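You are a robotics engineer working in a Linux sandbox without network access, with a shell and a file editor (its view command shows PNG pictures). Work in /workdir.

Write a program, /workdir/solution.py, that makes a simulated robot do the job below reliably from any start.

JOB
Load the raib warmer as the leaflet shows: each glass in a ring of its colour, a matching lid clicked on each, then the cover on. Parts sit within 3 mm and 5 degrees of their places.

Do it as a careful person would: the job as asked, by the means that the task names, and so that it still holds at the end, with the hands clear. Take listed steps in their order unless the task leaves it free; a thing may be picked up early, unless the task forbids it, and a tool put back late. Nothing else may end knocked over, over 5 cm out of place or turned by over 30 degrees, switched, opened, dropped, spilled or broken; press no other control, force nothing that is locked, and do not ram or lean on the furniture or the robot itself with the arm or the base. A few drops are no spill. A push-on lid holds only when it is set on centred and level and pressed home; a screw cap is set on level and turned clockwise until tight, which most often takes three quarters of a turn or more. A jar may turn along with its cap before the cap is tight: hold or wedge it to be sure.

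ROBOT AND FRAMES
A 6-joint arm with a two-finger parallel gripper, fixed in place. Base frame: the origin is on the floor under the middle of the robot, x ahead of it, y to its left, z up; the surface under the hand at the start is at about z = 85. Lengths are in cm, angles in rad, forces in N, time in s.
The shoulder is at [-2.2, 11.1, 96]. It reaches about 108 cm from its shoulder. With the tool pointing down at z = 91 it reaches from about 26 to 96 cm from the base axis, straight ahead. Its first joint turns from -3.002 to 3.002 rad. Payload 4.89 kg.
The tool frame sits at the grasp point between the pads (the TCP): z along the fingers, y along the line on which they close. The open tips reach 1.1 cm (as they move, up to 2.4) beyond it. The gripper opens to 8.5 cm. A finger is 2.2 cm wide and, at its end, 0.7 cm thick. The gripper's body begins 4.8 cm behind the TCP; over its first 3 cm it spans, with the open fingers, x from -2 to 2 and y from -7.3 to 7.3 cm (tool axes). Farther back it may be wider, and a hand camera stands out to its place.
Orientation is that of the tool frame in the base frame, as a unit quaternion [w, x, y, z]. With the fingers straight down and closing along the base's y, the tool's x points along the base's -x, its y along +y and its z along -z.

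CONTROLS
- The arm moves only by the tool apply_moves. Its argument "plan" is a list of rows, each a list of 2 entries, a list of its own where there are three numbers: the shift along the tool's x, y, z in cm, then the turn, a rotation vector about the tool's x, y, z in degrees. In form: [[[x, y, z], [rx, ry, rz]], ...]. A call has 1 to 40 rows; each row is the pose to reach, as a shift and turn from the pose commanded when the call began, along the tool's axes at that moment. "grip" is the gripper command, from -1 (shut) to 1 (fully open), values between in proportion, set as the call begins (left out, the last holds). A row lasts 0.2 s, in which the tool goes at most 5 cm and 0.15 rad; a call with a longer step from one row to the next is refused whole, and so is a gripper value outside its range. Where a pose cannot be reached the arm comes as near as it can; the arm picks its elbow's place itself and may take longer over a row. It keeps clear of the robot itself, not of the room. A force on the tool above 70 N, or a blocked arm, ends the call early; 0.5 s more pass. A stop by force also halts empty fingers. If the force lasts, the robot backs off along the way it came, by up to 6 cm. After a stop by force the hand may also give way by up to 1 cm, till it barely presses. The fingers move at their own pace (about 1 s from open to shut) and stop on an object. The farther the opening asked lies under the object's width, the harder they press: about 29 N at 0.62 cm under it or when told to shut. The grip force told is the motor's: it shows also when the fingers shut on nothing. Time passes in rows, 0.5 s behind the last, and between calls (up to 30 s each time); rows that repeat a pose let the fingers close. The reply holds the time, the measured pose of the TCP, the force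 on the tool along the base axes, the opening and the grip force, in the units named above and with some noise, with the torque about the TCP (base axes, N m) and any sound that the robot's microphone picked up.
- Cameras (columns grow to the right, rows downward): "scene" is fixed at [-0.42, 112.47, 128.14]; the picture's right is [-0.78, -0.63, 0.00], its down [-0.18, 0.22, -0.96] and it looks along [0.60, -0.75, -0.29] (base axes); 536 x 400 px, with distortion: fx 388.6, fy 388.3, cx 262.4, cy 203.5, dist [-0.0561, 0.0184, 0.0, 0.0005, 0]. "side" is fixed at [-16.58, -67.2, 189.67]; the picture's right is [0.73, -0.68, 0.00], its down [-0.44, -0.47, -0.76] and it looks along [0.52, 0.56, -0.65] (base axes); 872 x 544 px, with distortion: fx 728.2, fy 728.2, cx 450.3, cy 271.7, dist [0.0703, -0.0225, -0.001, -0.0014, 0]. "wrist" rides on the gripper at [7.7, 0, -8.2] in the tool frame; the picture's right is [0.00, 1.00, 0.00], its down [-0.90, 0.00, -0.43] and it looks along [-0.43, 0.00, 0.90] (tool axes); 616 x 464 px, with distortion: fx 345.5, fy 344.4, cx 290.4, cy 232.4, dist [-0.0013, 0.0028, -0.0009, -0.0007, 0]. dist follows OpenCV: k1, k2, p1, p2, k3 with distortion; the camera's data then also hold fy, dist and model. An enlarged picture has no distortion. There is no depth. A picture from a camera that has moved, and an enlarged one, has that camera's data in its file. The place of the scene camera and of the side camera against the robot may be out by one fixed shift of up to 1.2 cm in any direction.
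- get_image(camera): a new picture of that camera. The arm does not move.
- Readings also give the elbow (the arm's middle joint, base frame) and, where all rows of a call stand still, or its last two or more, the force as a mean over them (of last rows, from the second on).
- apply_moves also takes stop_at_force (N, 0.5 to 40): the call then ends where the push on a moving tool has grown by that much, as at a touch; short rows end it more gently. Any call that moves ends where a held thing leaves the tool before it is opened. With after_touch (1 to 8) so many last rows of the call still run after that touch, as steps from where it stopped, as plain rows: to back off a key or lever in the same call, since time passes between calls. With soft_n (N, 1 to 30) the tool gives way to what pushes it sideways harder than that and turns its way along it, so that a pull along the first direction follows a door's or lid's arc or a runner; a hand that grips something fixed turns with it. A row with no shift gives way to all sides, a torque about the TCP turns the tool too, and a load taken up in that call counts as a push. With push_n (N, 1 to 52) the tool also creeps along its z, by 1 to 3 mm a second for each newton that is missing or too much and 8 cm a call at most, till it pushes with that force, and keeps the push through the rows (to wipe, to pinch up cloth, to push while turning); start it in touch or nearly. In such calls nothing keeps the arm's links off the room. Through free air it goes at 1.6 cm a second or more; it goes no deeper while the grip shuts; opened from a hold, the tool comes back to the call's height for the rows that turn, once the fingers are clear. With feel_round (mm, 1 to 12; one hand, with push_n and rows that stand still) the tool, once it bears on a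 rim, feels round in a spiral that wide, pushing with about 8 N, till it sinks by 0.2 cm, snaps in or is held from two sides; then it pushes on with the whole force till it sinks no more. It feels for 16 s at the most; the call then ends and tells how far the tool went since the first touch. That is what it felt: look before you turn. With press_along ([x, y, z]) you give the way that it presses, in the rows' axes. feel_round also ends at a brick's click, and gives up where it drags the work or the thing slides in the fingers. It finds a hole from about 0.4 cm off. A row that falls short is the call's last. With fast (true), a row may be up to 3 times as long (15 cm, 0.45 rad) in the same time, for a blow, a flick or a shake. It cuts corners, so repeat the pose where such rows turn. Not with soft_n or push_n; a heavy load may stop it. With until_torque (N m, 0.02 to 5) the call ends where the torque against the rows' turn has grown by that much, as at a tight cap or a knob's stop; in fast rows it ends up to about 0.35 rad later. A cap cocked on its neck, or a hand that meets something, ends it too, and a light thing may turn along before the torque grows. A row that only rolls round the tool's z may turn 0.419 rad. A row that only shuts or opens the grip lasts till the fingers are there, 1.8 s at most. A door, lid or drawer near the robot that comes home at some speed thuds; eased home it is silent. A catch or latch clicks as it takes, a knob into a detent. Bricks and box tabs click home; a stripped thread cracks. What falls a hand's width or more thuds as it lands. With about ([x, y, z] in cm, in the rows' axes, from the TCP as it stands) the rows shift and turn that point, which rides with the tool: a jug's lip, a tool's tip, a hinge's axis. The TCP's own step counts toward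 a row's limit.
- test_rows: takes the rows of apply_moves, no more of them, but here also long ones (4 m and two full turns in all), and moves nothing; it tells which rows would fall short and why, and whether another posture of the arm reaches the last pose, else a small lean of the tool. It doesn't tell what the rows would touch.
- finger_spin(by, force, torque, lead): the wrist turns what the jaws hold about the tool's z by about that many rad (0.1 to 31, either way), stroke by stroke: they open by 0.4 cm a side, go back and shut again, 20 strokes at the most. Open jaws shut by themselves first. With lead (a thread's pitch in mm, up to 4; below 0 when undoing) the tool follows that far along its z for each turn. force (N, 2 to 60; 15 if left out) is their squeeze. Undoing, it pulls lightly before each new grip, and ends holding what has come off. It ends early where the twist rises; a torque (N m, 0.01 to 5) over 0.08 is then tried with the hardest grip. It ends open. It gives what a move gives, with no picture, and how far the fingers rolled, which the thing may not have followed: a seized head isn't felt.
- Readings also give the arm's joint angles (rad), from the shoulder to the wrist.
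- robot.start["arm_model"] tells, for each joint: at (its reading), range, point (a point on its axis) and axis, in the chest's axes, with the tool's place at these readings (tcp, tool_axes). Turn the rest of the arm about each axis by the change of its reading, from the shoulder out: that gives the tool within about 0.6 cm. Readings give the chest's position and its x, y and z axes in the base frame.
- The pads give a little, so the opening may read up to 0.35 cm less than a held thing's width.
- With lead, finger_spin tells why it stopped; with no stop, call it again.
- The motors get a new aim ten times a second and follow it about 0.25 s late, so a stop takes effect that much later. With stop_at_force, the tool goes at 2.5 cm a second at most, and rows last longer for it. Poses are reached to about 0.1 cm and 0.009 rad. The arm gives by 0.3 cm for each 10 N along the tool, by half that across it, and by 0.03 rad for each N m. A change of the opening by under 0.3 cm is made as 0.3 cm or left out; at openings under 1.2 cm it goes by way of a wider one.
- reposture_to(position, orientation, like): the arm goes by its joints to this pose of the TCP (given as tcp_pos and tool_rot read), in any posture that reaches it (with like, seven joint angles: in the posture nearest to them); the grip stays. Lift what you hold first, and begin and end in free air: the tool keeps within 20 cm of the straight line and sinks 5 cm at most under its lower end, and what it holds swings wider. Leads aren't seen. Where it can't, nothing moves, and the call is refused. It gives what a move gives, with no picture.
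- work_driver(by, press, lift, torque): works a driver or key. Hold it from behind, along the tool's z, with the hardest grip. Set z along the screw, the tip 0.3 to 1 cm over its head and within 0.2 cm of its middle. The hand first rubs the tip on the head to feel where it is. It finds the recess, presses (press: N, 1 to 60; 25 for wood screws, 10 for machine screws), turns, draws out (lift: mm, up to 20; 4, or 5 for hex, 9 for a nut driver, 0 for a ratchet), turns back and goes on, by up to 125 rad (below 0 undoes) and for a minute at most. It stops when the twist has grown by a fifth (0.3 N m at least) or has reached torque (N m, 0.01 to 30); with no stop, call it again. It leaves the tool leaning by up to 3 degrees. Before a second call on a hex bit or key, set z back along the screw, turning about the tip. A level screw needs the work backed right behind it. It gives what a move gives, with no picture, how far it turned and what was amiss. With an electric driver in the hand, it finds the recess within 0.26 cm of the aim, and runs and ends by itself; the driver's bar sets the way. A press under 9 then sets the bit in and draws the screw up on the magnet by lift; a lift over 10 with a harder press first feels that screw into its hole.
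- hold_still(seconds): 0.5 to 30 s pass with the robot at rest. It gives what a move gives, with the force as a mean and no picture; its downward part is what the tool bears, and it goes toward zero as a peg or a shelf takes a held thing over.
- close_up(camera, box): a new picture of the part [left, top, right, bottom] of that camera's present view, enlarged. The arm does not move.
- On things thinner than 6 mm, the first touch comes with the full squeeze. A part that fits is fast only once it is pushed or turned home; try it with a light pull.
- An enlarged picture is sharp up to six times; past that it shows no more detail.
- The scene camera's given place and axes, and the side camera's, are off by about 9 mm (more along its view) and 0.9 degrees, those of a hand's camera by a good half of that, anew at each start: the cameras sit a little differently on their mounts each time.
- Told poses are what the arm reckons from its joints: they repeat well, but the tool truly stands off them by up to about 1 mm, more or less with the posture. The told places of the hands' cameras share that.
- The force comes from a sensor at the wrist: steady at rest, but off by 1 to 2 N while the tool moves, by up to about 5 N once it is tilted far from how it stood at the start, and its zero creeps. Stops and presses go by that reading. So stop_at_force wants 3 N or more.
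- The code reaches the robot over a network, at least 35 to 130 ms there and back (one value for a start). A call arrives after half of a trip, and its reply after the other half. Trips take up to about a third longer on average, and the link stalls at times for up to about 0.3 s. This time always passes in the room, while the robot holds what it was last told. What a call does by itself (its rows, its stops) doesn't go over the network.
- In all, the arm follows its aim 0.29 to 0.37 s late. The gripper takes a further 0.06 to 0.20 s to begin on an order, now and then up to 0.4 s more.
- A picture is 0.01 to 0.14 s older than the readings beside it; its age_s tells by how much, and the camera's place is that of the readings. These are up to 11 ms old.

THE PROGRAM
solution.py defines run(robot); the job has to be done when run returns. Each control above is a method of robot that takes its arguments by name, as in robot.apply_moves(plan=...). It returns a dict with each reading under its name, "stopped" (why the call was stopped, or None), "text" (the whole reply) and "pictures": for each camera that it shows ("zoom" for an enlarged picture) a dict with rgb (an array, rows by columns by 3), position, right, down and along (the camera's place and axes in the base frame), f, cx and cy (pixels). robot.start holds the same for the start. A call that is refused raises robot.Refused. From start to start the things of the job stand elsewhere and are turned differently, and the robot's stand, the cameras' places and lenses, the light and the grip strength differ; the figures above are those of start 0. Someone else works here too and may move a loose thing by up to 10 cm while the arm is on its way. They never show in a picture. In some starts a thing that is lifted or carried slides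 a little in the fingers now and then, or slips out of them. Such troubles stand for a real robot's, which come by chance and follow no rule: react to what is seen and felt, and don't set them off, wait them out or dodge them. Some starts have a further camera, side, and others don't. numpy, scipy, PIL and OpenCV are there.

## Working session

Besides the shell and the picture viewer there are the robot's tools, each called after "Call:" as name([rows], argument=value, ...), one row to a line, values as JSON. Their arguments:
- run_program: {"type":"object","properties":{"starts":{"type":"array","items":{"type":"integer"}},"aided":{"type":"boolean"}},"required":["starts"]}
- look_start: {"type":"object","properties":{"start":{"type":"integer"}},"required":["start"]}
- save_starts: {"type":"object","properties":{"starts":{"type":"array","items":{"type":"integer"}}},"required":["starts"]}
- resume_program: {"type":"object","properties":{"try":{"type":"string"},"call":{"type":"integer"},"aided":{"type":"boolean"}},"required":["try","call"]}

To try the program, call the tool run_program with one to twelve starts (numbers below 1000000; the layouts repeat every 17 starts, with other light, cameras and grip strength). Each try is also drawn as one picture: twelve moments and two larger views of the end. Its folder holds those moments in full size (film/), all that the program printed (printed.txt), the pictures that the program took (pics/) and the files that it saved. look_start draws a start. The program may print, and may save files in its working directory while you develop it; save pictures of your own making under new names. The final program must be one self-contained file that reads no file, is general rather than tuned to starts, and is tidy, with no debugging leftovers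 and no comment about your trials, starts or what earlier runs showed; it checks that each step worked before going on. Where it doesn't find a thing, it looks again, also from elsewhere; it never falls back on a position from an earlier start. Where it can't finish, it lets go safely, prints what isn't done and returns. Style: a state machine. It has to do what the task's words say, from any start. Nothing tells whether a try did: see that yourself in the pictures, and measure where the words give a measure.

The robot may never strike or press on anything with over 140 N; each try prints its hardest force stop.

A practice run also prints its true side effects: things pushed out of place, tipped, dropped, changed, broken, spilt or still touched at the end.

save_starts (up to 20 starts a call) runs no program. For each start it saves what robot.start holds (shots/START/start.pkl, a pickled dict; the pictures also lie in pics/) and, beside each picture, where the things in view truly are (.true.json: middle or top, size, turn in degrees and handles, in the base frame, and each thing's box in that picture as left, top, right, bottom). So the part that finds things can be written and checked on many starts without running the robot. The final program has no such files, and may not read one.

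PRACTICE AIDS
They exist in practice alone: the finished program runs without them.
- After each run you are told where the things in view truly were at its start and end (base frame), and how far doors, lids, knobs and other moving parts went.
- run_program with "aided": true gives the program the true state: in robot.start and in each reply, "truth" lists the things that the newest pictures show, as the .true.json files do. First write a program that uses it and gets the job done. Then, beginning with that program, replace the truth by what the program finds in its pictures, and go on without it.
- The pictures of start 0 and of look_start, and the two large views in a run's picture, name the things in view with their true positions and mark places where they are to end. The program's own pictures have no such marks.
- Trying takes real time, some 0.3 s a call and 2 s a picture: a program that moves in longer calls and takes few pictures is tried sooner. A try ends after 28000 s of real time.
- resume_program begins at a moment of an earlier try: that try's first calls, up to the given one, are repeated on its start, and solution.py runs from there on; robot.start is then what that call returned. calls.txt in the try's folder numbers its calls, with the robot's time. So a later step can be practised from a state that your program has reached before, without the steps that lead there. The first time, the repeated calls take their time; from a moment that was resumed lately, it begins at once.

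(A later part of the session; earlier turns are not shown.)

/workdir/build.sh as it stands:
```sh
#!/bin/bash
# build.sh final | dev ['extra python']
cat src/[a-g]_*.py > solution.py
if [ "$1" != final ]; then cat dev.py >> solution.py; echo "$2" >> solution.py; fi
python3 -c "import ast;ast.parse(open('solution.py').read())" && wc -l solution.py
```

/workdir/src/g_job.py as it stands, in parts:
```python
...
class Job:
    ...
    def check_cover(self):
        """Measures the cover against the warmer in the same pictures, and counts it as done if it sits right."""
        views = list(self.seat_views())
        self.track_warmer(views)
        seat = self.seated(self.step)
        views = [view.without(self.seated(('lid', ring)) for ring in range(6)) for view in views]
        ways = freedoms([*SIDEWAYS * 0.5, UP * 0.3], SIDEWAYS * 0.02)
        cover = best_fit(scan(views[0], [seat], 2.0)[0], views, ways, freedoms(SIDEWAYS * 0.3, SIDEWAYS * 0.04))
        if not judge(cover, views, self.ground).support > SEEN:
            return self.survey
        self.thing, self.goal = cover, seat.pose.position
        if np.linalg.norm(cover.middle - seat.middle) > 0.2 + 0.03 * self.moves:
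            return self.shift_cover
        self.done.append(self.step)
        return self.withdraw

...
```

```bash
cd /workdir && sed -n 293,368p src/g_job.py && sed -i 's/0.2 + 0.03 \* self.moves/0.2 + 0.02 * self.moves/' src/g_job.py && ./build.sh final && rm -rf src_bak9 && cp -r src src_bak9
```

```text
        """Whether the part is just a loaded part or a ring, taken for a part at another height."""
        rings = [Thing('lid', Pose(self.warmer.pose.apply(ring_centre(ring)), np.eye(3)), ring_colour(ring))
                 for kind, ring in self.to_do if kind == 'glass']
        return any(flat_distance(view.carried_to(end, other.top[2]), other.top) < 1.2
                   for other in self.loaded + rings if other.name == thing.name
                   for view in thing.views[:1] for end in (thing.top, thing.pose.position))

    def sunk(self, thing):
        """Whether the part would reach into the ground, the warmer or what is loaded."""
        level = self.ground.counter + BOARD_THICKNESS * (self.ground.off_board(thing.middle) < -1.5)
        ends = self.warmer.pose.local(np.array([thing.pose.position, thing.top]))
        in_warmer = (np.hypot(ends[:, 0], ends[:, 1]) < SIZE['warmer'][0] - 0.3) & (ends[:, 2] < WARMER_FLOOR - 0.5)
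        return in_warmer.any() or thing.lowest < level - 0.8 or gap_to(thing.middle[None], solids(self.loaded)) < -0.3

    def leans_on_nothing(self, thing):
        """Whether the part is a tilted lid with neither the board's edge nor another part near it."""
        if thing.kind != 'lid' or not 0.25 < abs(np.sin(thing.tilt)) < 0.95 or self.ground.near_edge(thing.middle, 2.8):
            return False
        others = [other for other in self.loose if flat_distance(other.middle, thing.middle) > 2]
        return gap_to(thing.middle[None], solids(self.loaded + others)) > 3.0

    def possible(self, thing):
        """False for a part that cannot rest so, or that nearer looks have refuted."""
        doubts = sum(np.linalg.norm(other.middle - thing.middle) < 1.5
                     for other in self.doubted if other.name == thing.name)
        return not (doubts >= 2 or self.sunk(thing) or self.leans_on_nothing(thing) or self.seen_again(thing))

    def perches(self):
        """The round tops on which a part may have come to rest: each one's middle and radius."""
        heights = [WARMER_FLOOR, RING_TOP] + [WARMER_FLOOR + SIZE['glass'][1] + 0.2] * bool(self.done)
        covers = [thing for thing in self.loose if thing.kind == 'cover']
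        return ([(self.warmer.pose.apply(UP * height), SIZE['warmer'][0]) for height in heights]
                + [(cover.pose.apply(UP * DOME_HEIGHT), SIZE['cover'][0]) for cover in covers])

    def take_stock(self, views, covered):
        """Lists anew the loose parts at the places that the views cover. Gives the names still missing."""
        self.ground.leeway = PAINT_LEEWAY * min(1 + len(self.mishaps) / 2, 3)
        former = [thing for thing in self.loose if thing not in self.doubted]
        known = [thing for thing in self.loose if not covered(thing.middle)
                 or (thing in former and mean_support(views, thing.kind, thing.pose) > LIKELY)]
        missing = Counter(map(step_name, self.to_do))
        found = find_things(views, self.ground, missing, covered, self.possible)
        for elsewhere in ((self.perches(), False), ((), True), (self.perches(), True)):
            lacking = missing - Counter(thing.name for thing in known + found if thing.support > LIKELY)
            found = distinct(found + find_things(views, self.ground, lacking, covered, self.possible, *elsewhere))
        sure = [thing for thing in found if thing.support > SURE]
        self.loose = []
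        for thing in sure + known + found + former:
            if missing[thing.name] and all(np.linalg.norm(thing.middle - other.middle) > 2 for other in self.loose):
                missing[thing.name] -= 1
                self.loose.append(thing)
        return +missing

    def relocate(self):
        """Looks for the part round the place where it was last."""
        self.count_move('it is not where it was seen')
        place = at_height(self.thing.middle, self.ground.counter)
        self.doubted.append(self.thing)
        self.arm.set_gap(FULL_GAP)
        views = [self.look_at(place, 38, roll) for roll in (-1.0, 0.0, 1.0)]
        missing = self.take_stock(views, lambda point: flat_distance(point, place) < 20)
        return self.survey if self.thing.name in missing or self.moves == MOST_MOVES // 2 else self.choose

    def choose(self):
        """Picks a part for the step, or else the loose part that is in its way."""
        choices = [thing for thing in self.loose if thing.name == step_name(self.step)]
        if not choices:
            self.doubted = []
            raise Trouble('it was not found')
        self.thing = min(choices, key=lambda thing: thing.tilt - thing.support)
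        crowded = self.best_grasp(self.loaded + self.loose)[1]
        if crowded > 0.6:
            tool, shortfall = self.best_grasp(self.loaded)
            if shortfall < min(crowded - 0.5, MOST_SHORTFALL):
                self.thing = max(self.loose, key=lambda thing: self.planner([thing]).shortfall(tool))
        on_edge = self.thing.kind == 'lid' and self.ground.near_edge(self.thing.middle, SIZE['lid'][0])
1778 solution.py
```

Call:
run_program(starts=[340,341,342,343,344,345,346,347,348,349,350,351])

```text
start 340: the program ran to its end; ended at 754 s after 376 calls; force stops 0; side effects: none; picture: runs/038_start340/film.png
truly, at the start (base frame, cm): raib warmer middle [69.2, 11.5, 88.5], turned -90.0 degrees; white raib glass middle [71.0, -9.5, 89.3], turned -169.0 degrees; pink raib glass middle [63.0, -14.6, 89.3], turned -16.0 degrees; green raib glass middle [79.7, -14.1, 89.3], turned -126.0 degrees; pink raib glass middle [62.2, -23.1, 89.3], turned 14.0 degrees; green raib glass middle [70.6, -18.2, 89.3], turned 62.0 degrees; pink raib glass middle [77.9, -5.7, 89.3], turned -96.0 degrees; green raib glass middle [72.1, -30.7, 89.3], turned 83.0 degrees; warmer cover middle [66.4, 37.5, 91.2], turned -180.0 degrees; white lid middle [62.5, 66.6, 85.6], turned -119.0 degrees; pink lid middle [71.0, 65.6, 85.6], turned -109.0 degrees; green lid middle [69.2, 53.5, 86.8], turned -90.0 degrees; pink lid middle [47.8, -14.0, 85.6], turned -175.0 degrees; green lid middle [59.7, -5.0, 86.8], turned -72.0 degrees; pink lid middle [64.7, -30.0, 86.8], turned -90.0 degrees; green lid middle [51.1, -28.9, 85.6], turned 59.0 degrees
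truly, at the end (base frame, cm): raib warmer middle [69.3, 11.5, 88.5], turned -90.0 degrees; white raib glass middle [69.2, 11.5, 92.5], turned -159.0 degrees; pink raib glass middle [69.2, 4.7, 92.5], turned -47.0 degrees; green raib glass middle [75.1, 8.1, 92.5], turned -126.0 degrees; pink raib glass middle [75.4, 15.0, 92.5], turned 8.0 degrees; green raib glass middle [63.2, 8.2, 92.5], turned 77.0 degrees; pink raib glass middle [63.2, 14.9, 92.5], turned -96.0 degrees; green raib glass middle [69.3, 18.5, 92.5], turned 84.0 degrees; warmer cover middle [69.4, 11.3, 94.4], turned -180.0 degrees; white lid middle [69.2, 11.5, 95.5], turned -120.0 degrees; pink lid middle [63.2, 14.9, 95.5], turned -163.0 degrees; green lid middle [63.2, 8.2, 95.5], turned -90.0 degrees; pink lid middle [75.4, 15.0, 95.5], turned -176.0 degrees; green lid middle [69.3, 18.5, 95.5], turned -13.0 degrees; pink lid middle [69.2, 4.7, 95.5], turned -75.0 degrees; green lid middle [75.1, 8.1, 95.5], turned -31.0 degrees

start 341: the program ran to its end; ended at 665 s after 357 calls; force stops 0; side effects: none; picture: runs/038_start341/film.png
truly, at the start (base frame, cm): raib warmer middle [68.1, -8.9, 88.5], turned -90.0 degrees; white raib glass middle [70.1, -24.7, 89.3], turned -178.0 degrees; pink raib glass middle [77.9, -26.5, 89.3], turned 150.0 degrees; green raib glass middle [76.2, -34.5, 89.3], turned -90.0 degrees; pink raib glass middle [69.3, -35.7, 89.3], turned -155.0 degrees; green raib glass middle [70.0, -45.0, 89.3], turned 1.0 degrees; pink raib glass middle [76.1, -42.5, 89.3], turned -90.0 degrees; green raib glass middle [77.4, -49.9, 89.3], turned -62.0 degrees; warmer cover middle [68.2, 16.6, 91.2], turned -90.0 degrees; white lid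 middle [73.2, 45.9, 85.6], turned -12.0 degrees; pink lid middle [74.2, 38.4, 86.7], turned 161.0 degrees; green lid middle [65.5, 32.4, 86.8], turned -94.0 degrees; pink lid middle [56.6, -35.4, 86.8], turned 107.0 degrees; green lid middle [61.5, -27.9, 86.8], turned 86.0 degrees; pink lid middle [67.8, -52.7, 86.8], turned -50.0 degrees; green lid middle [49.5, -46.7, 85.6], turned 79.0 degrees
truly, at the end (base frame, cm): raib warmer middle [68.1, -8.9, 88.5], turned -90.0 degrees; white raib glass middle [68.0, -8.9, 92.5], turned 180.0 degrees; pink raib glass middle [62.1, -5.5, 92.5], turned 150.0 degrees; green raib glass middle [68.0, -2.0, 92.5], turned -180.0 degrees; pink raib glass middle [68.2, -15.9, 92.5], turned 175.0 degrees; green raib glass middle [74.1, -12.5, 92.5], turned 1.0 degrees; pink raib glass middle [74.0, -5.5, 92.5], turned -94.0 degrees; green raib glass middle [62.0, -12.4, 92.5], turned -32.0 degrees; warmer cover middle [68.1, -9.0, 94.4], turned -90.0 degrees; white lid middle [68.0, -8.9, 95.5], turned -11.0 degrees; pink lid middle [68.2, -15.9, 95.5], turned 48.0 degrees; green lid middle [68.0, -2.0, 95.5], turned -83.0 degrees; pink lid middle [74.0, -5.5, 95.5], turned 101.0 degrees; green lid middle [74.1, -12.5, 95.5], turned 86.0 degrees; pink lid middle [62.1, -5.5, 95.5], turned -51.0 degrees; green lid middle [62.0, -12.4, 95.5], turned -39.0 degrees

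start 342: the program ran to its end; ended at 770 s after 407 calls; force stops 0; side effects: none; picture: runs/038_start342/film.png
truly, at the start (base frame, cm): raib warmer middle [73.5, 15.9, 88.5], turned 4.0 degrees; white raib glass middle [69.2, -1.0, 89.3], turned -90.0 degrees; pink raib glass middle [77.4, -2.2, 89.3], turned -134.0 degrees; green raib glass middle [77.4, -9.0, 89.3], turned -90.0 degrees; pink raib glass middle [69.2, -9.0, 89.3], turned -90.0 degrees; green raib glass middle [69.5, -15.5, 89.3], turned -175.0 degrees; pink raib glass middle [77.4, -17.0, 89.3], turned -90.0 degrees; green raib glass middle [87.4, -24.7, 87.3], turned -92.0 degrees; warmer cover middle [69.2, 42.0, 91.2], turned -90.0 degrees; white lid middle [61.0, 58.5, 86.8], turned -90.0 degrees; pink lid middle [77.4, 58.5, 86.8], turned -90.0 degrees; green lid middle [68.3, 64.0, 86.7], turned -58.0 degrees; pink lid middle [58.1, -24.9, 86.8], turned 126.0 degrees; green lid middle [61.0, -1.0, 86.8], turned -90.0 degrees; pink lid middle [67.1, -25.8, 86.8], turned 147.0 degrees; green lid middle [58.6, -11.6, 86.8], turned -45.0 degrees
truly, at the end (base frame, cm): raib warmer middle [73.5, 15.9, 88.5], turned 4.0 degrees; white raib glass middle [73.6, 15.9, 92.5], turned -89.0 degrees; pink raib glass middle [80.3, 16.3, 92.5], turned -103.0 degrees; green raib glass middle [76.5, 22.0, 92.5], turned -85.0 degrees; pink raib glass middle [70.5, 9.8, 92.5], turned -45.0 degrees; green raib glass middle [66.7, 15.4, 92.5], turned -169.0 degrees; pink raib glass middle [69.8, 21.6, 92.5], turned -91.0 degrees; green raib glass middle [77.5, 10.2, 92.5], turned 156.0 degrees; warmer cover middle [73.5, 15.9, 94.4], turned -90.0 degrees; white lid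 middle [73.6, 15.9, 95.5], turned -89.0 degrees; pink lid middle [69.8, 21.6, 95.5], turned -80.0 degrees; green lid middle [77.5, 10.2, 95.5], turned -149.0 degrees; pink lid middle [80.3, 16.3, 95.5], turned 111.0 degrees; green lid middle [76.5, 22.0, 95.5], turned -100.0 degrees; pink lid middle [70.5, 9.8, 95.5], turned 149.0 degrees; green lid middle [66.7, 15.4, 95.5], turned -170.0 degrees

start 343: the program ran to its end; ended at 768 s after 417 calls; force stops 0; side effects: none; picture: runs/038_start343/film.png
truly, at the start (base frame, cm): raib warmer middle [79.2, 16.5, 88.5], turned -90.0 degrees; white raib glass middle [79.2, -1.0, 89.3], turned -90.0 degrees; pink raib glass middle [87.4, -1.0, 89.3], turned -90.0 degrees; green raib glass middle [87.4, -9.0, 89.3], turned -90.0 degrees; pink raib glass middle [79.8, -8.1, 89.3], turned 92.0 degrees; green raib glass middle [79.2, -15.0, 89.3], turned 176.0 degrees; pink raib glass middle [87.4, -17.0, 89.3], turned -90.0 degrees; green raib glass middle [86.6, -23.7, 89.3], turned 4.0 degrees; warmer cover middle [79.2, 42.0, 91.2], turned -90.0 degrees; white lid middle [76.5, 57.8, 86.8], turned -5.0 degrees; pink lid middle [87.4, 58.5, 86.8], turned -90.0 degrees; green lid middle [76.0, 68.4, 85.6], turned 5.0 degrees; pink lid middle [71.0, -9.0, 86.8], turned -90.0 degrees; green lid middle [71.0, -1.0, 86.8], turned -90.0 degrees; pink lid middle [73.6, -21.8, 86.8], turned 12.0 degrees; green lid middle [63.9, -17.7, 85.6], turned 58.0 degrees
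truly, at the end (base frame, cm): raib warmer middle [79.2, 16.5, 88.5], turned -90.0 degrees; white raib glass middle [79.2, 16.5, 92.5], turned -89.0 degrees; pink raib glass middle [85.1, 20.1, 92.5], turned -89.0 degrees; green raib glass middle [79.3, 23.4, 92.5], turned 179.0 degrees; pink raib glass middle [73.3, 19.9, 92.5], turned 92.0 degrees; green raib glass middle [73.1, 13.1, 92.5], turned 146.0 degrees; pink raib glass middle [79.2, 9.5, 92.5], turned -90.0 degrees; green raib glass middle [85.2, 13.1, 92.5], turned 34.0 degrees; warmer cover middle [79.2, 16.5, 94.4], turned -91.0 degrees; white lid middle [79.2, 16.5, 95.5], turned -3.0 degrees; pink lid middle [73.3, 19.9, 95.5], turned -99.0 degrees; green lid middle [79.3, 23.4, 95.5], turned 12.0 degrees; pink lid middle [85.1, 20.1, 95.5], turned -83.0 degrees; green lid middle [73.1, 13.1, 95.5], turned -90.0 degrees; pink lid middle [79.2, 9.5, 95.5], turned 27.0 degrees; green lid middle [85.2, 13.1, 95.5], turned 57.0 degrees
green glass: the arm was stopped (stopped in row 7: the held thing left the tool; the commanded pose is now the measured one)

start 344: the program ran to its end; ended at 769 s after 396 calls; force stops 0; side effects: none; picture: runs/038_start344/film.png
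truly, at the start (base frame, cm): raib warmer middle [69.2, 26.5, 88.5], turned -90.0 degrees; white raib glass middle [69.2, 9.0, 89.3], turned -90.0 degrees; pink raib glass middle [77.4, 9.0, 89.3], turned -90.0 degrees; green raib glass middle [79.8, 0.7, 89.3], turned -36.0 degrees; pink raib glass middle [69.2, 1.0, 89.3], turned -90.0 degrees; green raib glass middle [69.2, -7.0, 89.3], turned -90.0 degrees; pink raib glass middle [77.4, -7.0, 89.3], turned -90.0 degrees; green raib glass middle [78.0, -17.8, 89.3], turned -54.0 degrees; warmer cover middle [69.2, 52.0, 91.2], turned -90.0 degrees; white lid middle [61.0, 68.5, 86.8], turned -90.0 degrees; pink lid middle [76.8, 74.2, 86.6], turned -77.0 degrees; green lid middle [60.6, 76.6, 85.6], turned 36.0 degrees; pink lid middle [61.9, 1.8, 86.8], turned 8.0 degrees; green lid middle [61.0, 9.0, 86.8], turned -90.0 degrees; pink lid middle [69.1, -14.4, 86.8], turned 45.0 degrees; green lid middle [46.2, -1.6, 85.6], turned 168.0 degrees
truly, at the end (base frame, cm): raib warmer middle [69.2, 26.5, 88.5], turned -90.0 degrees; white raib glass middle [69.2, 26.4, 92.5], turned -91.0 degrees; pink raib glass middle [75.1, 30.0, 92.5], turned -90.0 degrees; green raib glass middle [75.1, 23.1, 92.5], turned -35.0 degrees; pink raib glass middle [63.3, 29.9, 92.5], turned -90.0 degrees; green raib glass middle [63.1, 23.1, 92.5], turned -79.0 degrees; pink raib glass middle [69.3, 19.7, 92.5], turned -60.0 degrees; green raib glass middle [69.2, 33.5, 92.5], turned -24.0 degrees; warmer cover middle [69.1, 26.4, 94.4], turned -89.0 degrees; white lid middle [69.2, 26.4, 95.5], turned -90.0 degrees; pink lid middle [75.1, 30.0, 95.5], turned -29.0 degrees; green lid middle [63.1, 23.1, 95.5], turned 167.0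 degrees; pink lid middle [69.3, 19.7, 95.5], turned 3.0 degrees; green lid middle [69.2, 33.5, 95.5], turned -88.0 degrees; pink lid middle [63.3, 29.9, 95.5], turned 45.0 degrees; green lid middle [75.1, 23.1, 95.5], turned -110.0 degrees

start 345: the program ran to its end; ended at 689 s after 360 calls; force stops 0; side effects: none; picture: runs/038_start345/film.png
truly, at the start (base frame, cm): raib warmer middle [54.9, 42.9, 88.5], turned -45.0 degrees; white raib glass middle [67.3, 30.5, 89.3], turned -45.0 degrees; pink raib glass middle [73.1, 36.3, 89.3], turned -45.0 degrees; green raib glass middle [78.8, 30.7, 89.3], turned -45.0 degrees; pink raib glass middle [73.0, 24.9, 89.3], turned -45.0 degrees; green raib glass middle [77.6, 19.7, 89.3], turned -126.0 degrees; pink raib glass middle [84.4, 25.0, 89.3], turned -45.0 degrees; green raib glass middle [87.8, 18.7, 89.3], turned 81.0 degrees; warmer cover middle [30.5, 55.9, 91.2], turned 42.0 degrees; white lid middle [17.1, 83.6, 85.6], turned -54.0 degrees; pink lid middle [26.8, 82.4, 86.5], turned -131.0 degrees; green lid middle [11.4, 78.3, 85.6], turned 39.0 degrees; pink lid middle [61.7, 6.9, 85.6], turned 115.0 degrees; green lid middle [63.0, 22.6, 86.8], turned 80.0 degrees; pink lid middle [81.1, 10.4, 86.8], turned -45.0 degrees; green lid middle [75.5, 3.8, 86.5], turned 72.0 degrees
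truly, at the end (base frame, cm): raib warmer middle [55.0, 42.9, 88.5], turned -45.0 degrees; white raib glass middle [55.0, 43.0, 92.5], turned -45.0 degrees; pink raib glass middle [48.3, 41.1, 92.5], turned -28.0 degrees; green raib glass middle [50.2, 47.8, 92.5], turned -119.0 degrees; pink raib glass middle [56.9, 49.6, 92.5], turned -41.0 degrees; green raib glass middle [53.1, 36.3, 92.5], turned -131.0 degrees; pink raib glass middle [59.8, 38.0, 92.5], turned -65.0 degrees; green raib glass middle [61.7, 44.7, 92.5], turned 87.0 degrees; warmer cover middle [55.1, 42.9, 94.4], turned 42.0 degrees; white lid middle [55.0, 43.0, 95.5], turned -53.0 degrees; pink lid middle [59.8, 38.0, 95.5], turned -158.0 degrees; green lid middle [50.2, 47.8, 95.5], turned 43.0 degrees; pink lid middle [48.3, 41.1, 95.5], turned 115.0 degrees; green lid middle [61.7, 44.7, 95.5], turned 15.0 degrees; pink lid middle [56.9, 49.6, 95.5], turned -50.0 degrees; green lid middle [53.1, 36.3, 95.5], turned 14.0 degrees

start 346: the program ran to its end; ended at 1044 s after 541 calls; force stops 0; side effects: none; picture: runs/038_start346/film.png
truly, at the start (base frame, cm): raib warmer middle [69.2, 26.5, 88.5], turned -90.0 degrees; white raib glass middle [66.6, 8.0, 89.3], turned 67.0 degrees; pink raib glass middle [77.4, 9.0, 89.3], turned -90.0 degrees; green raib glass middle [68.3, 0.0, 89.3], turned 2.0 degrees; pink raib glass middle [51.3, -18.9, 87.3], turned -91.0 degrees; green raib glass middle [87.5, -15.7, 87.3], turned 91.0 degrees; pink raib glass middle [77.4, -7.0, 89.3], turned -90.0 degrees; green raib glass middle [76.0, 1.3, 89.3], turned 71.0 degrees; warmer cover middle [69.2, 52.0, 91.2], turned -90.0 degrees; white lid middle [61.3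, 74.9, 86.4], turned -77.0 degrees; pink lid middle [77.4, 68.5, 86.8], turned -90.0 degrees; green lid middle [68.9, 72.3, 86.8], turned -124.0 degrees; pink lid middle [46.8, -8.1, 85.6], turned -179.0 degrees; green lid middle [57.7, 9.0, 86.8], turned -165.0 degrees; pink lid middle [64.7, -18.2, 86.8], turned -33.0 degrees; green lid middle [60.0, -8.5, 86.8], turned 0.0 degrees
truly, at the end (base frame, cm): raib warmer middle [69.2, 26.5, 88.5], turned -90.0 degrees; white raib glass middle [69.3, 26.5, 92.5], turned 67.0 degrees; pink raib glass middle [69.1, 19.6, 92.5], turned -82.0 degrees; green raib glass middle [63.2, 23.0, 92.5], turned 4.0 degrees; pink raib glass middle [75.2, 30.0, 92.5], turned -128.0 degrees; green raib glass middle [75.1, 23.0, 92.5], turned -26.0 degrees; pink raib glass middle [63.3, 30.0, 92.5], turned -91.0 degrees; green raib glass middle [69.2, 33.4, 92.5], turned 115.0 degrees; warmer cover middle [69.2, 26.5, 94.4], turned -90.0 degrees; white lid middle [69.3, 26.5, 95.5], turned -104.0 degrees; pink lid middle [63.3, 30.0, 95.5], turned -100.0 degrees; green lid middle [69.2, 33.4, 95.5], turned -157.0 degrees; pink lid middle [75.2, 30.0, 95.5], turned -111.0 degrees; green lid middle [63.2, 23.0, 95.5], turned 136.0 degrees; pink lid middle [69.1, 19.6, 95.5], turned -31.0 degrees; green lid middle [75.1, 23.0, 95.5], turned -61.0 degrees
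green glass: the arm was stopped (stopped in row 2: the held thing left the tool; the commanded pose is now the measured one)
green glass: the arm was stopped (stopped in row 11: the held thing left the tool; the commanded pose is now the measured one)

start 347: the program ran to its end; ended at 737 s after 398 calls; force stops 0; side effects: none; picture: runs/038_start347/film.png
truly, at the start (base frame, cm): raib warmer middle [64.2, 11.5, 88.5], turned -90.0 degrees; white raib glass middle [64.2, -6.0, 89.3], turned -90.0 degrees; pink raib glass middle [81.8, -5.1, 87.3], turned -90.0 degrees; green raib glass middle [74.8, -14.7, 89.3], turned -91.0 degrees; pink raib glass middle [67.3, -12.1, 89.3], turned -95.0 degrees; green raib glass middle [64.2, -22.0, 89.3], turned -90.0 degrees; pink raib glass middle [72.4, -24.8, 89.3], turned -21.0 degrees; green raib glass middle [73.3, -33.9, 89.3], turned 96.0 degrees; warmer cover middle [64.2, 37.0, 91.2], turned -90.0 degrees; white lid middle [67.2, 65.0, 85.6], turned -50.0 degrees; pink lid middle [72.4, 53.5, 86.8], turned -90.0 degrees; green lid middle [57.0, 53.9, 86.8], turned 117.0 degrees; pink lid middle [44.3, -32.4, 85.6], turned -29.0 degrees; green lid middle [56.0, -6.0, 86.8], turned -90.0 degrees; pink lid middle [60.1, -31.4, 86.8], turned -176.0 degrees; green lid middle [51.0, -17.8, 86.4], turned 129.0 degrees
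truly, at the end (base frame, cm): raib warmer middle [64.2, 11.5, 88.5], turned -90.0 degrees; white raib glass middle [64.1, 11.5, 92.5], turned -90.0 degrees; pink raib glass middle [70.2, 15.1, 92.5], turned 39.0 degrees; green raib glass middle [64.3, 18.3, 92.5], turned 179.0 degrees; pink raib glass middle [58.1, 14.9, 92.5], turned -93.0 degrees; green raib glass middle [70.2, 8.0, 92.5], turned -89.0 degrees; pink raib glass middle [64.2, 4.5, 92.5], turned 24.0 degrees; green raib glass middle [58.2, 8.0, 92.5], turned 96.0 degrees; warmer cover middle [64.1, 11.6, 94.4], turned -90.0 degrees; white lid middle [64.1, 11.5, 95.5], turned -53.0 degrees; pink lid middle [58.1, 14.9, 95.5], turned -91.0 degrees; green lid middle [58.2, 8.0, 95.5], turned 75.0 degrees; pink lid middle [64.2, 4.5, 95.5], turned -30.0 degrees; green lid middle [64.3, 18.3, 95.5], turned -60.0 degrees; pink lid middle [70.2, 15.1, 95.5], turned -115.0 degrees; green lid middle [70.2, 8.0, 95.5], turned 82.0 degrees

start 348: the program ran to its end; ended at 833 s after 419 calls; force stops 0; side effects: none; picture: runs/038_start348/film.png
truly, at the start (base frame, cm): raib warmer middle [64.2, 11.5, 88.5], turned -90.0 degrees; white raib glass middle [64.2, -6.0, 89.3], turned -90.0 degrees; pink raib glass middle [72.4, -4.4, 89.3], turned -27.0 degrees; green raib glass middle [71.3, -13.7, 89.3], turned 44.0 degrees; pink raib glass middle [62.7, -18.9, 89.3], turned 109.0 degrees; green raib glass middle [67.3, -29.4, 89.3], turned 138.0 degrees; pink raib glass middle [72.4, -22.0, 89.3], turned -90.0 degrees; green raib glass middle [81.5, -32.9, 87.3], turned -87.0 degrees; warmer cover middle [64.2, 37.0, 91.2], turned -90.0 degrees; white lid middle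 [56.0, 53.5, 86.8], turned -90.0 degrees; pink lid middle [62.3, 61.6, 85.6], turned -173.0 degrees; green lid middle [66.3, 52.3, 86.8], turned 174.0 degrees; pink lid middle [56.0, -14.0, 86.8], turned -90.0 degrees; green lid middle [56.0, -6.0, 86.8], turned -90.0 degrees; pink lid middle [59.7, -30.0, 86.8], turned -90.0 degrees; green lid middle [53.3, -22.1, 86.8], turned -65.0 degrees
truly, at the end (base frame, cm): raib warmer middle [64.2, 11.5, 88.5], turned -90.0 degrees; white raib glass middle [64.3, 11.4, 92.5], turned -90.0 degrees; pink raib glass middle [70.1, 14.9, 92.5], turned -24.0 degrees; green raib glass middle [58.1, 8.0, 92.5], turned 10.0 degrees; pink raib glass middle [64.1, 4.5, 92.5], turned 130.0 degrees; green raib glass middle [64.1, 18.3, 92.5], turned 133.0 degrees; pink raib glass middle [58.2, 14.9, 92.5], turned -91.0 degrees; green raib glass middle [70.2, 8.0, 92.5], turned -174.0 degrees; warmer cover middle [64.2, 11.4, 94.4], turned -90.0 degrees; white lid middle [64.3, 11.4, 95.5], turned -90.0 degrees; pink lid middle [64.1, 4.5, 95.5], turned -173.0 degrees; green lid middle [58.1, 8.0, 95.5], turned 111.0 degrees; pink lid middle [70.1, 14.9, 95.5], turned -137.0 degrees; green lid middle [64.1, 18.3, 95.5], turned -28.0 degrees; pink lid middle [58.2, 14.9, 95.5], turned -106.0 degrees; green lid middle [70.2, 8.0, 95.5], turned -154.0 degrees
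green lid: it bears on the rim

start 349: the program ran to its end; ended at 685 s after 352 calls; force stops 0; side effects: none; picture: runs/038_start349/film.png
truly, at the start (base frame, cm): raib warmer middle [57.6, 27.7, 88.5], turned -2.0 degrees; white raib glass middle [64.2, 9.0, 89.3], turned -90.0 degrees; pink raib glass middle [71.1, 9.4, 89.3], turned 114.0 degrees; green raib glass middle [75.0, -0.1, 89.3], turned -93.0 degrees; pink raib glass middle [64.2, 1.0, 89.3], turned -90.0 degrees; green raib glass middle [64.2, -7.0, 89.3], turned -90.0 degrees; pink raib glass middle [74.0, -11.6, 89.3], turned -141.0 degrees; green raib glass middle [66.6, -13.8, 89.3], turned -110.0 degrees; warmer cover middle [64.2, 52.0, 91.2], turned -90.0 degrees; white lid middle [61.6, 68.2, 86.8], turned 8.0 degrees; pink lid middle [72.4, 68.5, 86.8], turned -90.0 degrees; green lid middle [68.7, 80.6, 85.6], turned -84.0 degrees; pink lid middle [51.9, -15.7, 86.8], turned -21.0 degrees; green lid middle [55.0, 2.8, 86.8], turned -102.0 degrees; pink lid middle [59.7, -15.0, 86.8], turned -90.0 degrees; green lid middle [40.8, -1.3, 85.6], turned 165.0 degrees
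truly, at the end (base frame, cm): raib warmer middle [57.6, 27.8, 88.5], turned -2.0 degrees; white raib glass middle [57.5, 27.8, 92.5], turned -91.0 degrees; pink raib glass middle [53.9, 21.9, 92.5], turned 114.0 degrees; green raib glass middle [61.2, 33.5, 92.5], turned 146.0 degrees; pink raib glass middle [54.4, 33.9, 92.5], turned -90.0 degrees; green raib glass middle [60.7, 21.7, 92.5], turned -78.0 degrees; pink raib glass middle [64.5, 27.6, 92.5], turned -137.0 degrees; green raib glass middle [50.6, 28.0, 92.5], turned -57.0 degrees; warmer cover middle [57.6, 27.9, 94.4], turned -90.0 degrees; white lid middle [57.5, 27.8, 95.5], turned 6.0 degrees; pink lid middle [54.4, 33.9, 95.5], turned -90.0 degrees; green lid middle [61.2, 33.5, 95.5], turned -104.0 degrees; pink lid middle [64.5, 27.6, 95.5], turned -31.0 degrees; green lid middle [60.7, 21.7, 95.5], turned -92.0 degrees; pink lid middle [53.9, 21.9, 95.5], turned -91.0 degrees; green lid middle [50.6, 28.0, 95.5], turned 169.0 degrees

start 350: the program ran to its end; ended at 797 s after 424 calls; force stops 0; side effects: none; picture: runs/038_start350/film.png
truly, at the start (base frame, cm): raib warmer middle [69.2, 21.5, 88.5], turned -90.0 degrees; white raib glass middle [70.5, 5.4, 89.3], turned -34.0 degrees; pink raib glass middle [77.4, 4.0, 89.3], turned -90.0 degrees; green raib glass middle [77.4, -4.0, 89.3], turned -90.0 degrees; pink raib glass middle [69.2, -4.0, 89.3], turned -90.0 degrees; green raib glass middle [69.2, -12.0, 89.3], turned -90.0 degrees; pink raib glass middle [77.4, -12.0, 89.3], turned -90.0 degrees; green raib glass middle [87.5, -19.6, 87.3], turned -93.0 degrees; warmer cover middle [69.2, 47.0, 91.2], turned -90.0 degrees; white lid middle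 [61.1, 70.5, 86.3], turned -164.0 degrees; pink lid middle [72.7, 74.6, 85.6], turned -116.0 degrees; green lid middle [74.8, 62.5, 86.8], turned 74.0 degrees; pink lid middle [56.7, -12.3, 86.7], turned 40.0 degrees; green lid middle [59.9, 3.9, 86.8], turned -99.0 degrees; pink lid middle [70.5, -19.0, 86.8], turned 153.0 degrees; green lid middle [55.3, -20.8, 86.3], turned 166.0 degrees
truly, at the end (base frame, cm): raib warmer middle [69.2, 21.5, 88.5], turned -90.0 degrees; white raib glass middle [69.3, 21.4, 92.5], turned -20.0 degrees; pink raib glass middle [69.2, 14.6, 92.5], turned -60.0 degrees; green raib glass middle [69.3, 28.5, 92.5], turned -179.0 degrees; pink raib glass middle [63.3, 25.0, 92.5], turned -95.0 degrees; green raib glass middle [63.2, 18.2, 92.5], turned -90.0 degrees; pink raib glass middle [75.1, 25.0, 92.5], turned -89.0 degrees; green raib glass middle [75.2, 18.0, 92.5], turned 163.0 degrees; warmer cover middle [69.3, 21.6, 94.4], turned -90.0 degrees; white lid middle [69.3, 21.4, 95.5], turned 173.0 degrees; pink lid middle [63.3, 25.0, 95.5], turned -161.0 degrees; green lid middle [69.3, 28.5, 95.5], turned -77.0 degrees; pink lid middle [75.1, 25.0, 95.5], turned 18.0 degrees; green lid middle [63.2, 18.2, 95.5], turned -158.0 degrees; pink lid middle [69.2, 14.6, 95.5], turned 157.0 degrees; green lid middle [75.2, 18.0, 95.5], turned 168.0 degrees

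start 351: the program ran to its end; ended at 730 s after 393 calls; force stops 0; side effects: none; picture: runs/038_start351/film.png
truly, at the start (base frame, cm): raib warmer middle [69.2, 26.5, 88.5], turned -90.0 degrees; white raib glass middle [70.1, -11.2, 89.3], turned -47.0 degrees; pink raib glass middle [77.4, 9.0, 89.3], turned -90.0 degrees; green raib glass middle [67.1, 9.6, 89.3], turned -9.0 degrees; pink raib glass middle [69.2, 1.0, 89.3], turned -90.0 degrees; green raib glass middle [63.2, -12.4, 89.3], turned 3.0 degrees; pink raib glass middle [78.6, -12.5, 89.3], turned 46.0 degrees; green raib glass middle [71.5, -18.5, 89.3], turned -88.0 degrees; warmer cover middle [69.2, 52.0, 91.2], turned -90.0 degrees; white lid middle [65.3, 67.9, 86.8], turned 136.0 degrees; pink lid middle [62.7, 80.7, 85.6], turned -164.0 degrees; green lid middle [75.4, 74.5, 86.5], turned 98.0 degrees; pink lid middle [60.4, -1.5, 86.8], turned -156.0 degrees; green lid middle [56.4, 7.7, 86.6], turned -58.0 degrees; pink lid middle [57.6, -19.8, 86.5], turned 21.0 degrees; green lid middle [49.5, -3.6, 85.6], turned 27.0 degrees
truly, at the end (base frame, cm): raib warmer middle [69.2, 26.5, 88.5], turned -90.0 degrees; white raib glass middle [69.1, 26.6, 92.5], turned -47.0 degrees; pink raib glass middle [75.2, 30.0, 92.5], turned -90.0 degrees; green raib glass middle [75.2, 23.0, 92.5], turned -30.0 degrees; pink raib glass middle [63.2, 29.9, 92.5], turned -90.0 degrees; green raib glass middle [63.1, 23.0, 92.5], turned 16.0 degrees; pink raib glass middle [69.1, 19.7, 92.5], turned 77.0 degrees; green raib glass middle [69.2, 33.4, 92.5], turned -58.0 degrees; warmer cover middle [69.0, 26.5, 94.4], turned -91.0 degrees; white lid middle [69.1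, 26.6, 95.5], turned 137.0 degrees; pink lid middle [63.2, 29.9, 95.5], turned 136.0 degrees; green lid middle [63.1, 23.0, 95.5], turned -21.0 degrees; pink lid middle [69.1, 19.7, 95.5], turned -140.0 degrees; green lid middle [75.2, 23.0, 95.5], turned -87.0 degrees; pink lid middle [75.2, 30.0, 95.5], turned 143.0 degrees; green lid middle [69.2, 33.4, 95.5], turned 47.0 degrees
cover: the arm was stopped (stopped in row 2: the held thing left the tool; the commanded pose is now the measured one)
```

```bash
cd /workdir && ls runs/038_start346 runs/038_start346/film && cat show.sh && for s in 343 346 348 351; do echo == $s; cat runs/038_start$s/printed.txt; grep -n -i -E "left the tool|thud" runs/038_start$s/calls.txt | head; done; head -5 runs/038_start346/calls.txt
```

```text
runs/038_start346:
calls.txt
film
film.png
pics
printed.txt
solution.py

runs/038_start346/film:
00_0s.png
01_41s.png
02_88s.png
03_114s.png
04_171s.png
05_242s.png
06_341s.png
07_479s.png
08_661s.png
09_778s.png
10_912s.png
11_1044s.png
#!/bin/bash
# show.sh RUN [all] : the noteworthy lines of a run's dev log
for d in runs/$1*; do echo "== $d"
if [ "$2" = all ]; then grep -v '^      ' $d/dev.txt | cut -c1-175; else
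grep -v '^      ' $d/dev.txt | grep -E "^(TROUBLE|END|Not|Trace|relocate|study|park|survey|press_top|calibrate|find_w|review|Could|[A-Za-z]*Error)|False|went since|left the|lean [1-9][0-9]|limit" | cut -c1-150; fi; done
== 343
green glass: the arm was stopped (stopped in row 7: the held thing left the tool; the commanded pose is now the measured one)
== 346
green glass: the arm was stopped (stopped in row 2: the held thing left the tool; the commanded pose is now the measured one)
green glass: the arm was stopped (stopped in row 11: the held thing left the tool; the commanded pose is now the measured one)
== 348
green lid: it bears on the rim
== 351
cover: the arm was stopped (stopped in row 2: the held thing left the tool; the commanded pose is now the measured one)
1 3.7 s apply_moves
2 3.8 s get_image
3 5.8 s apply_moves
4 5.8 s get_image
5 10.5 s apply_moves
```

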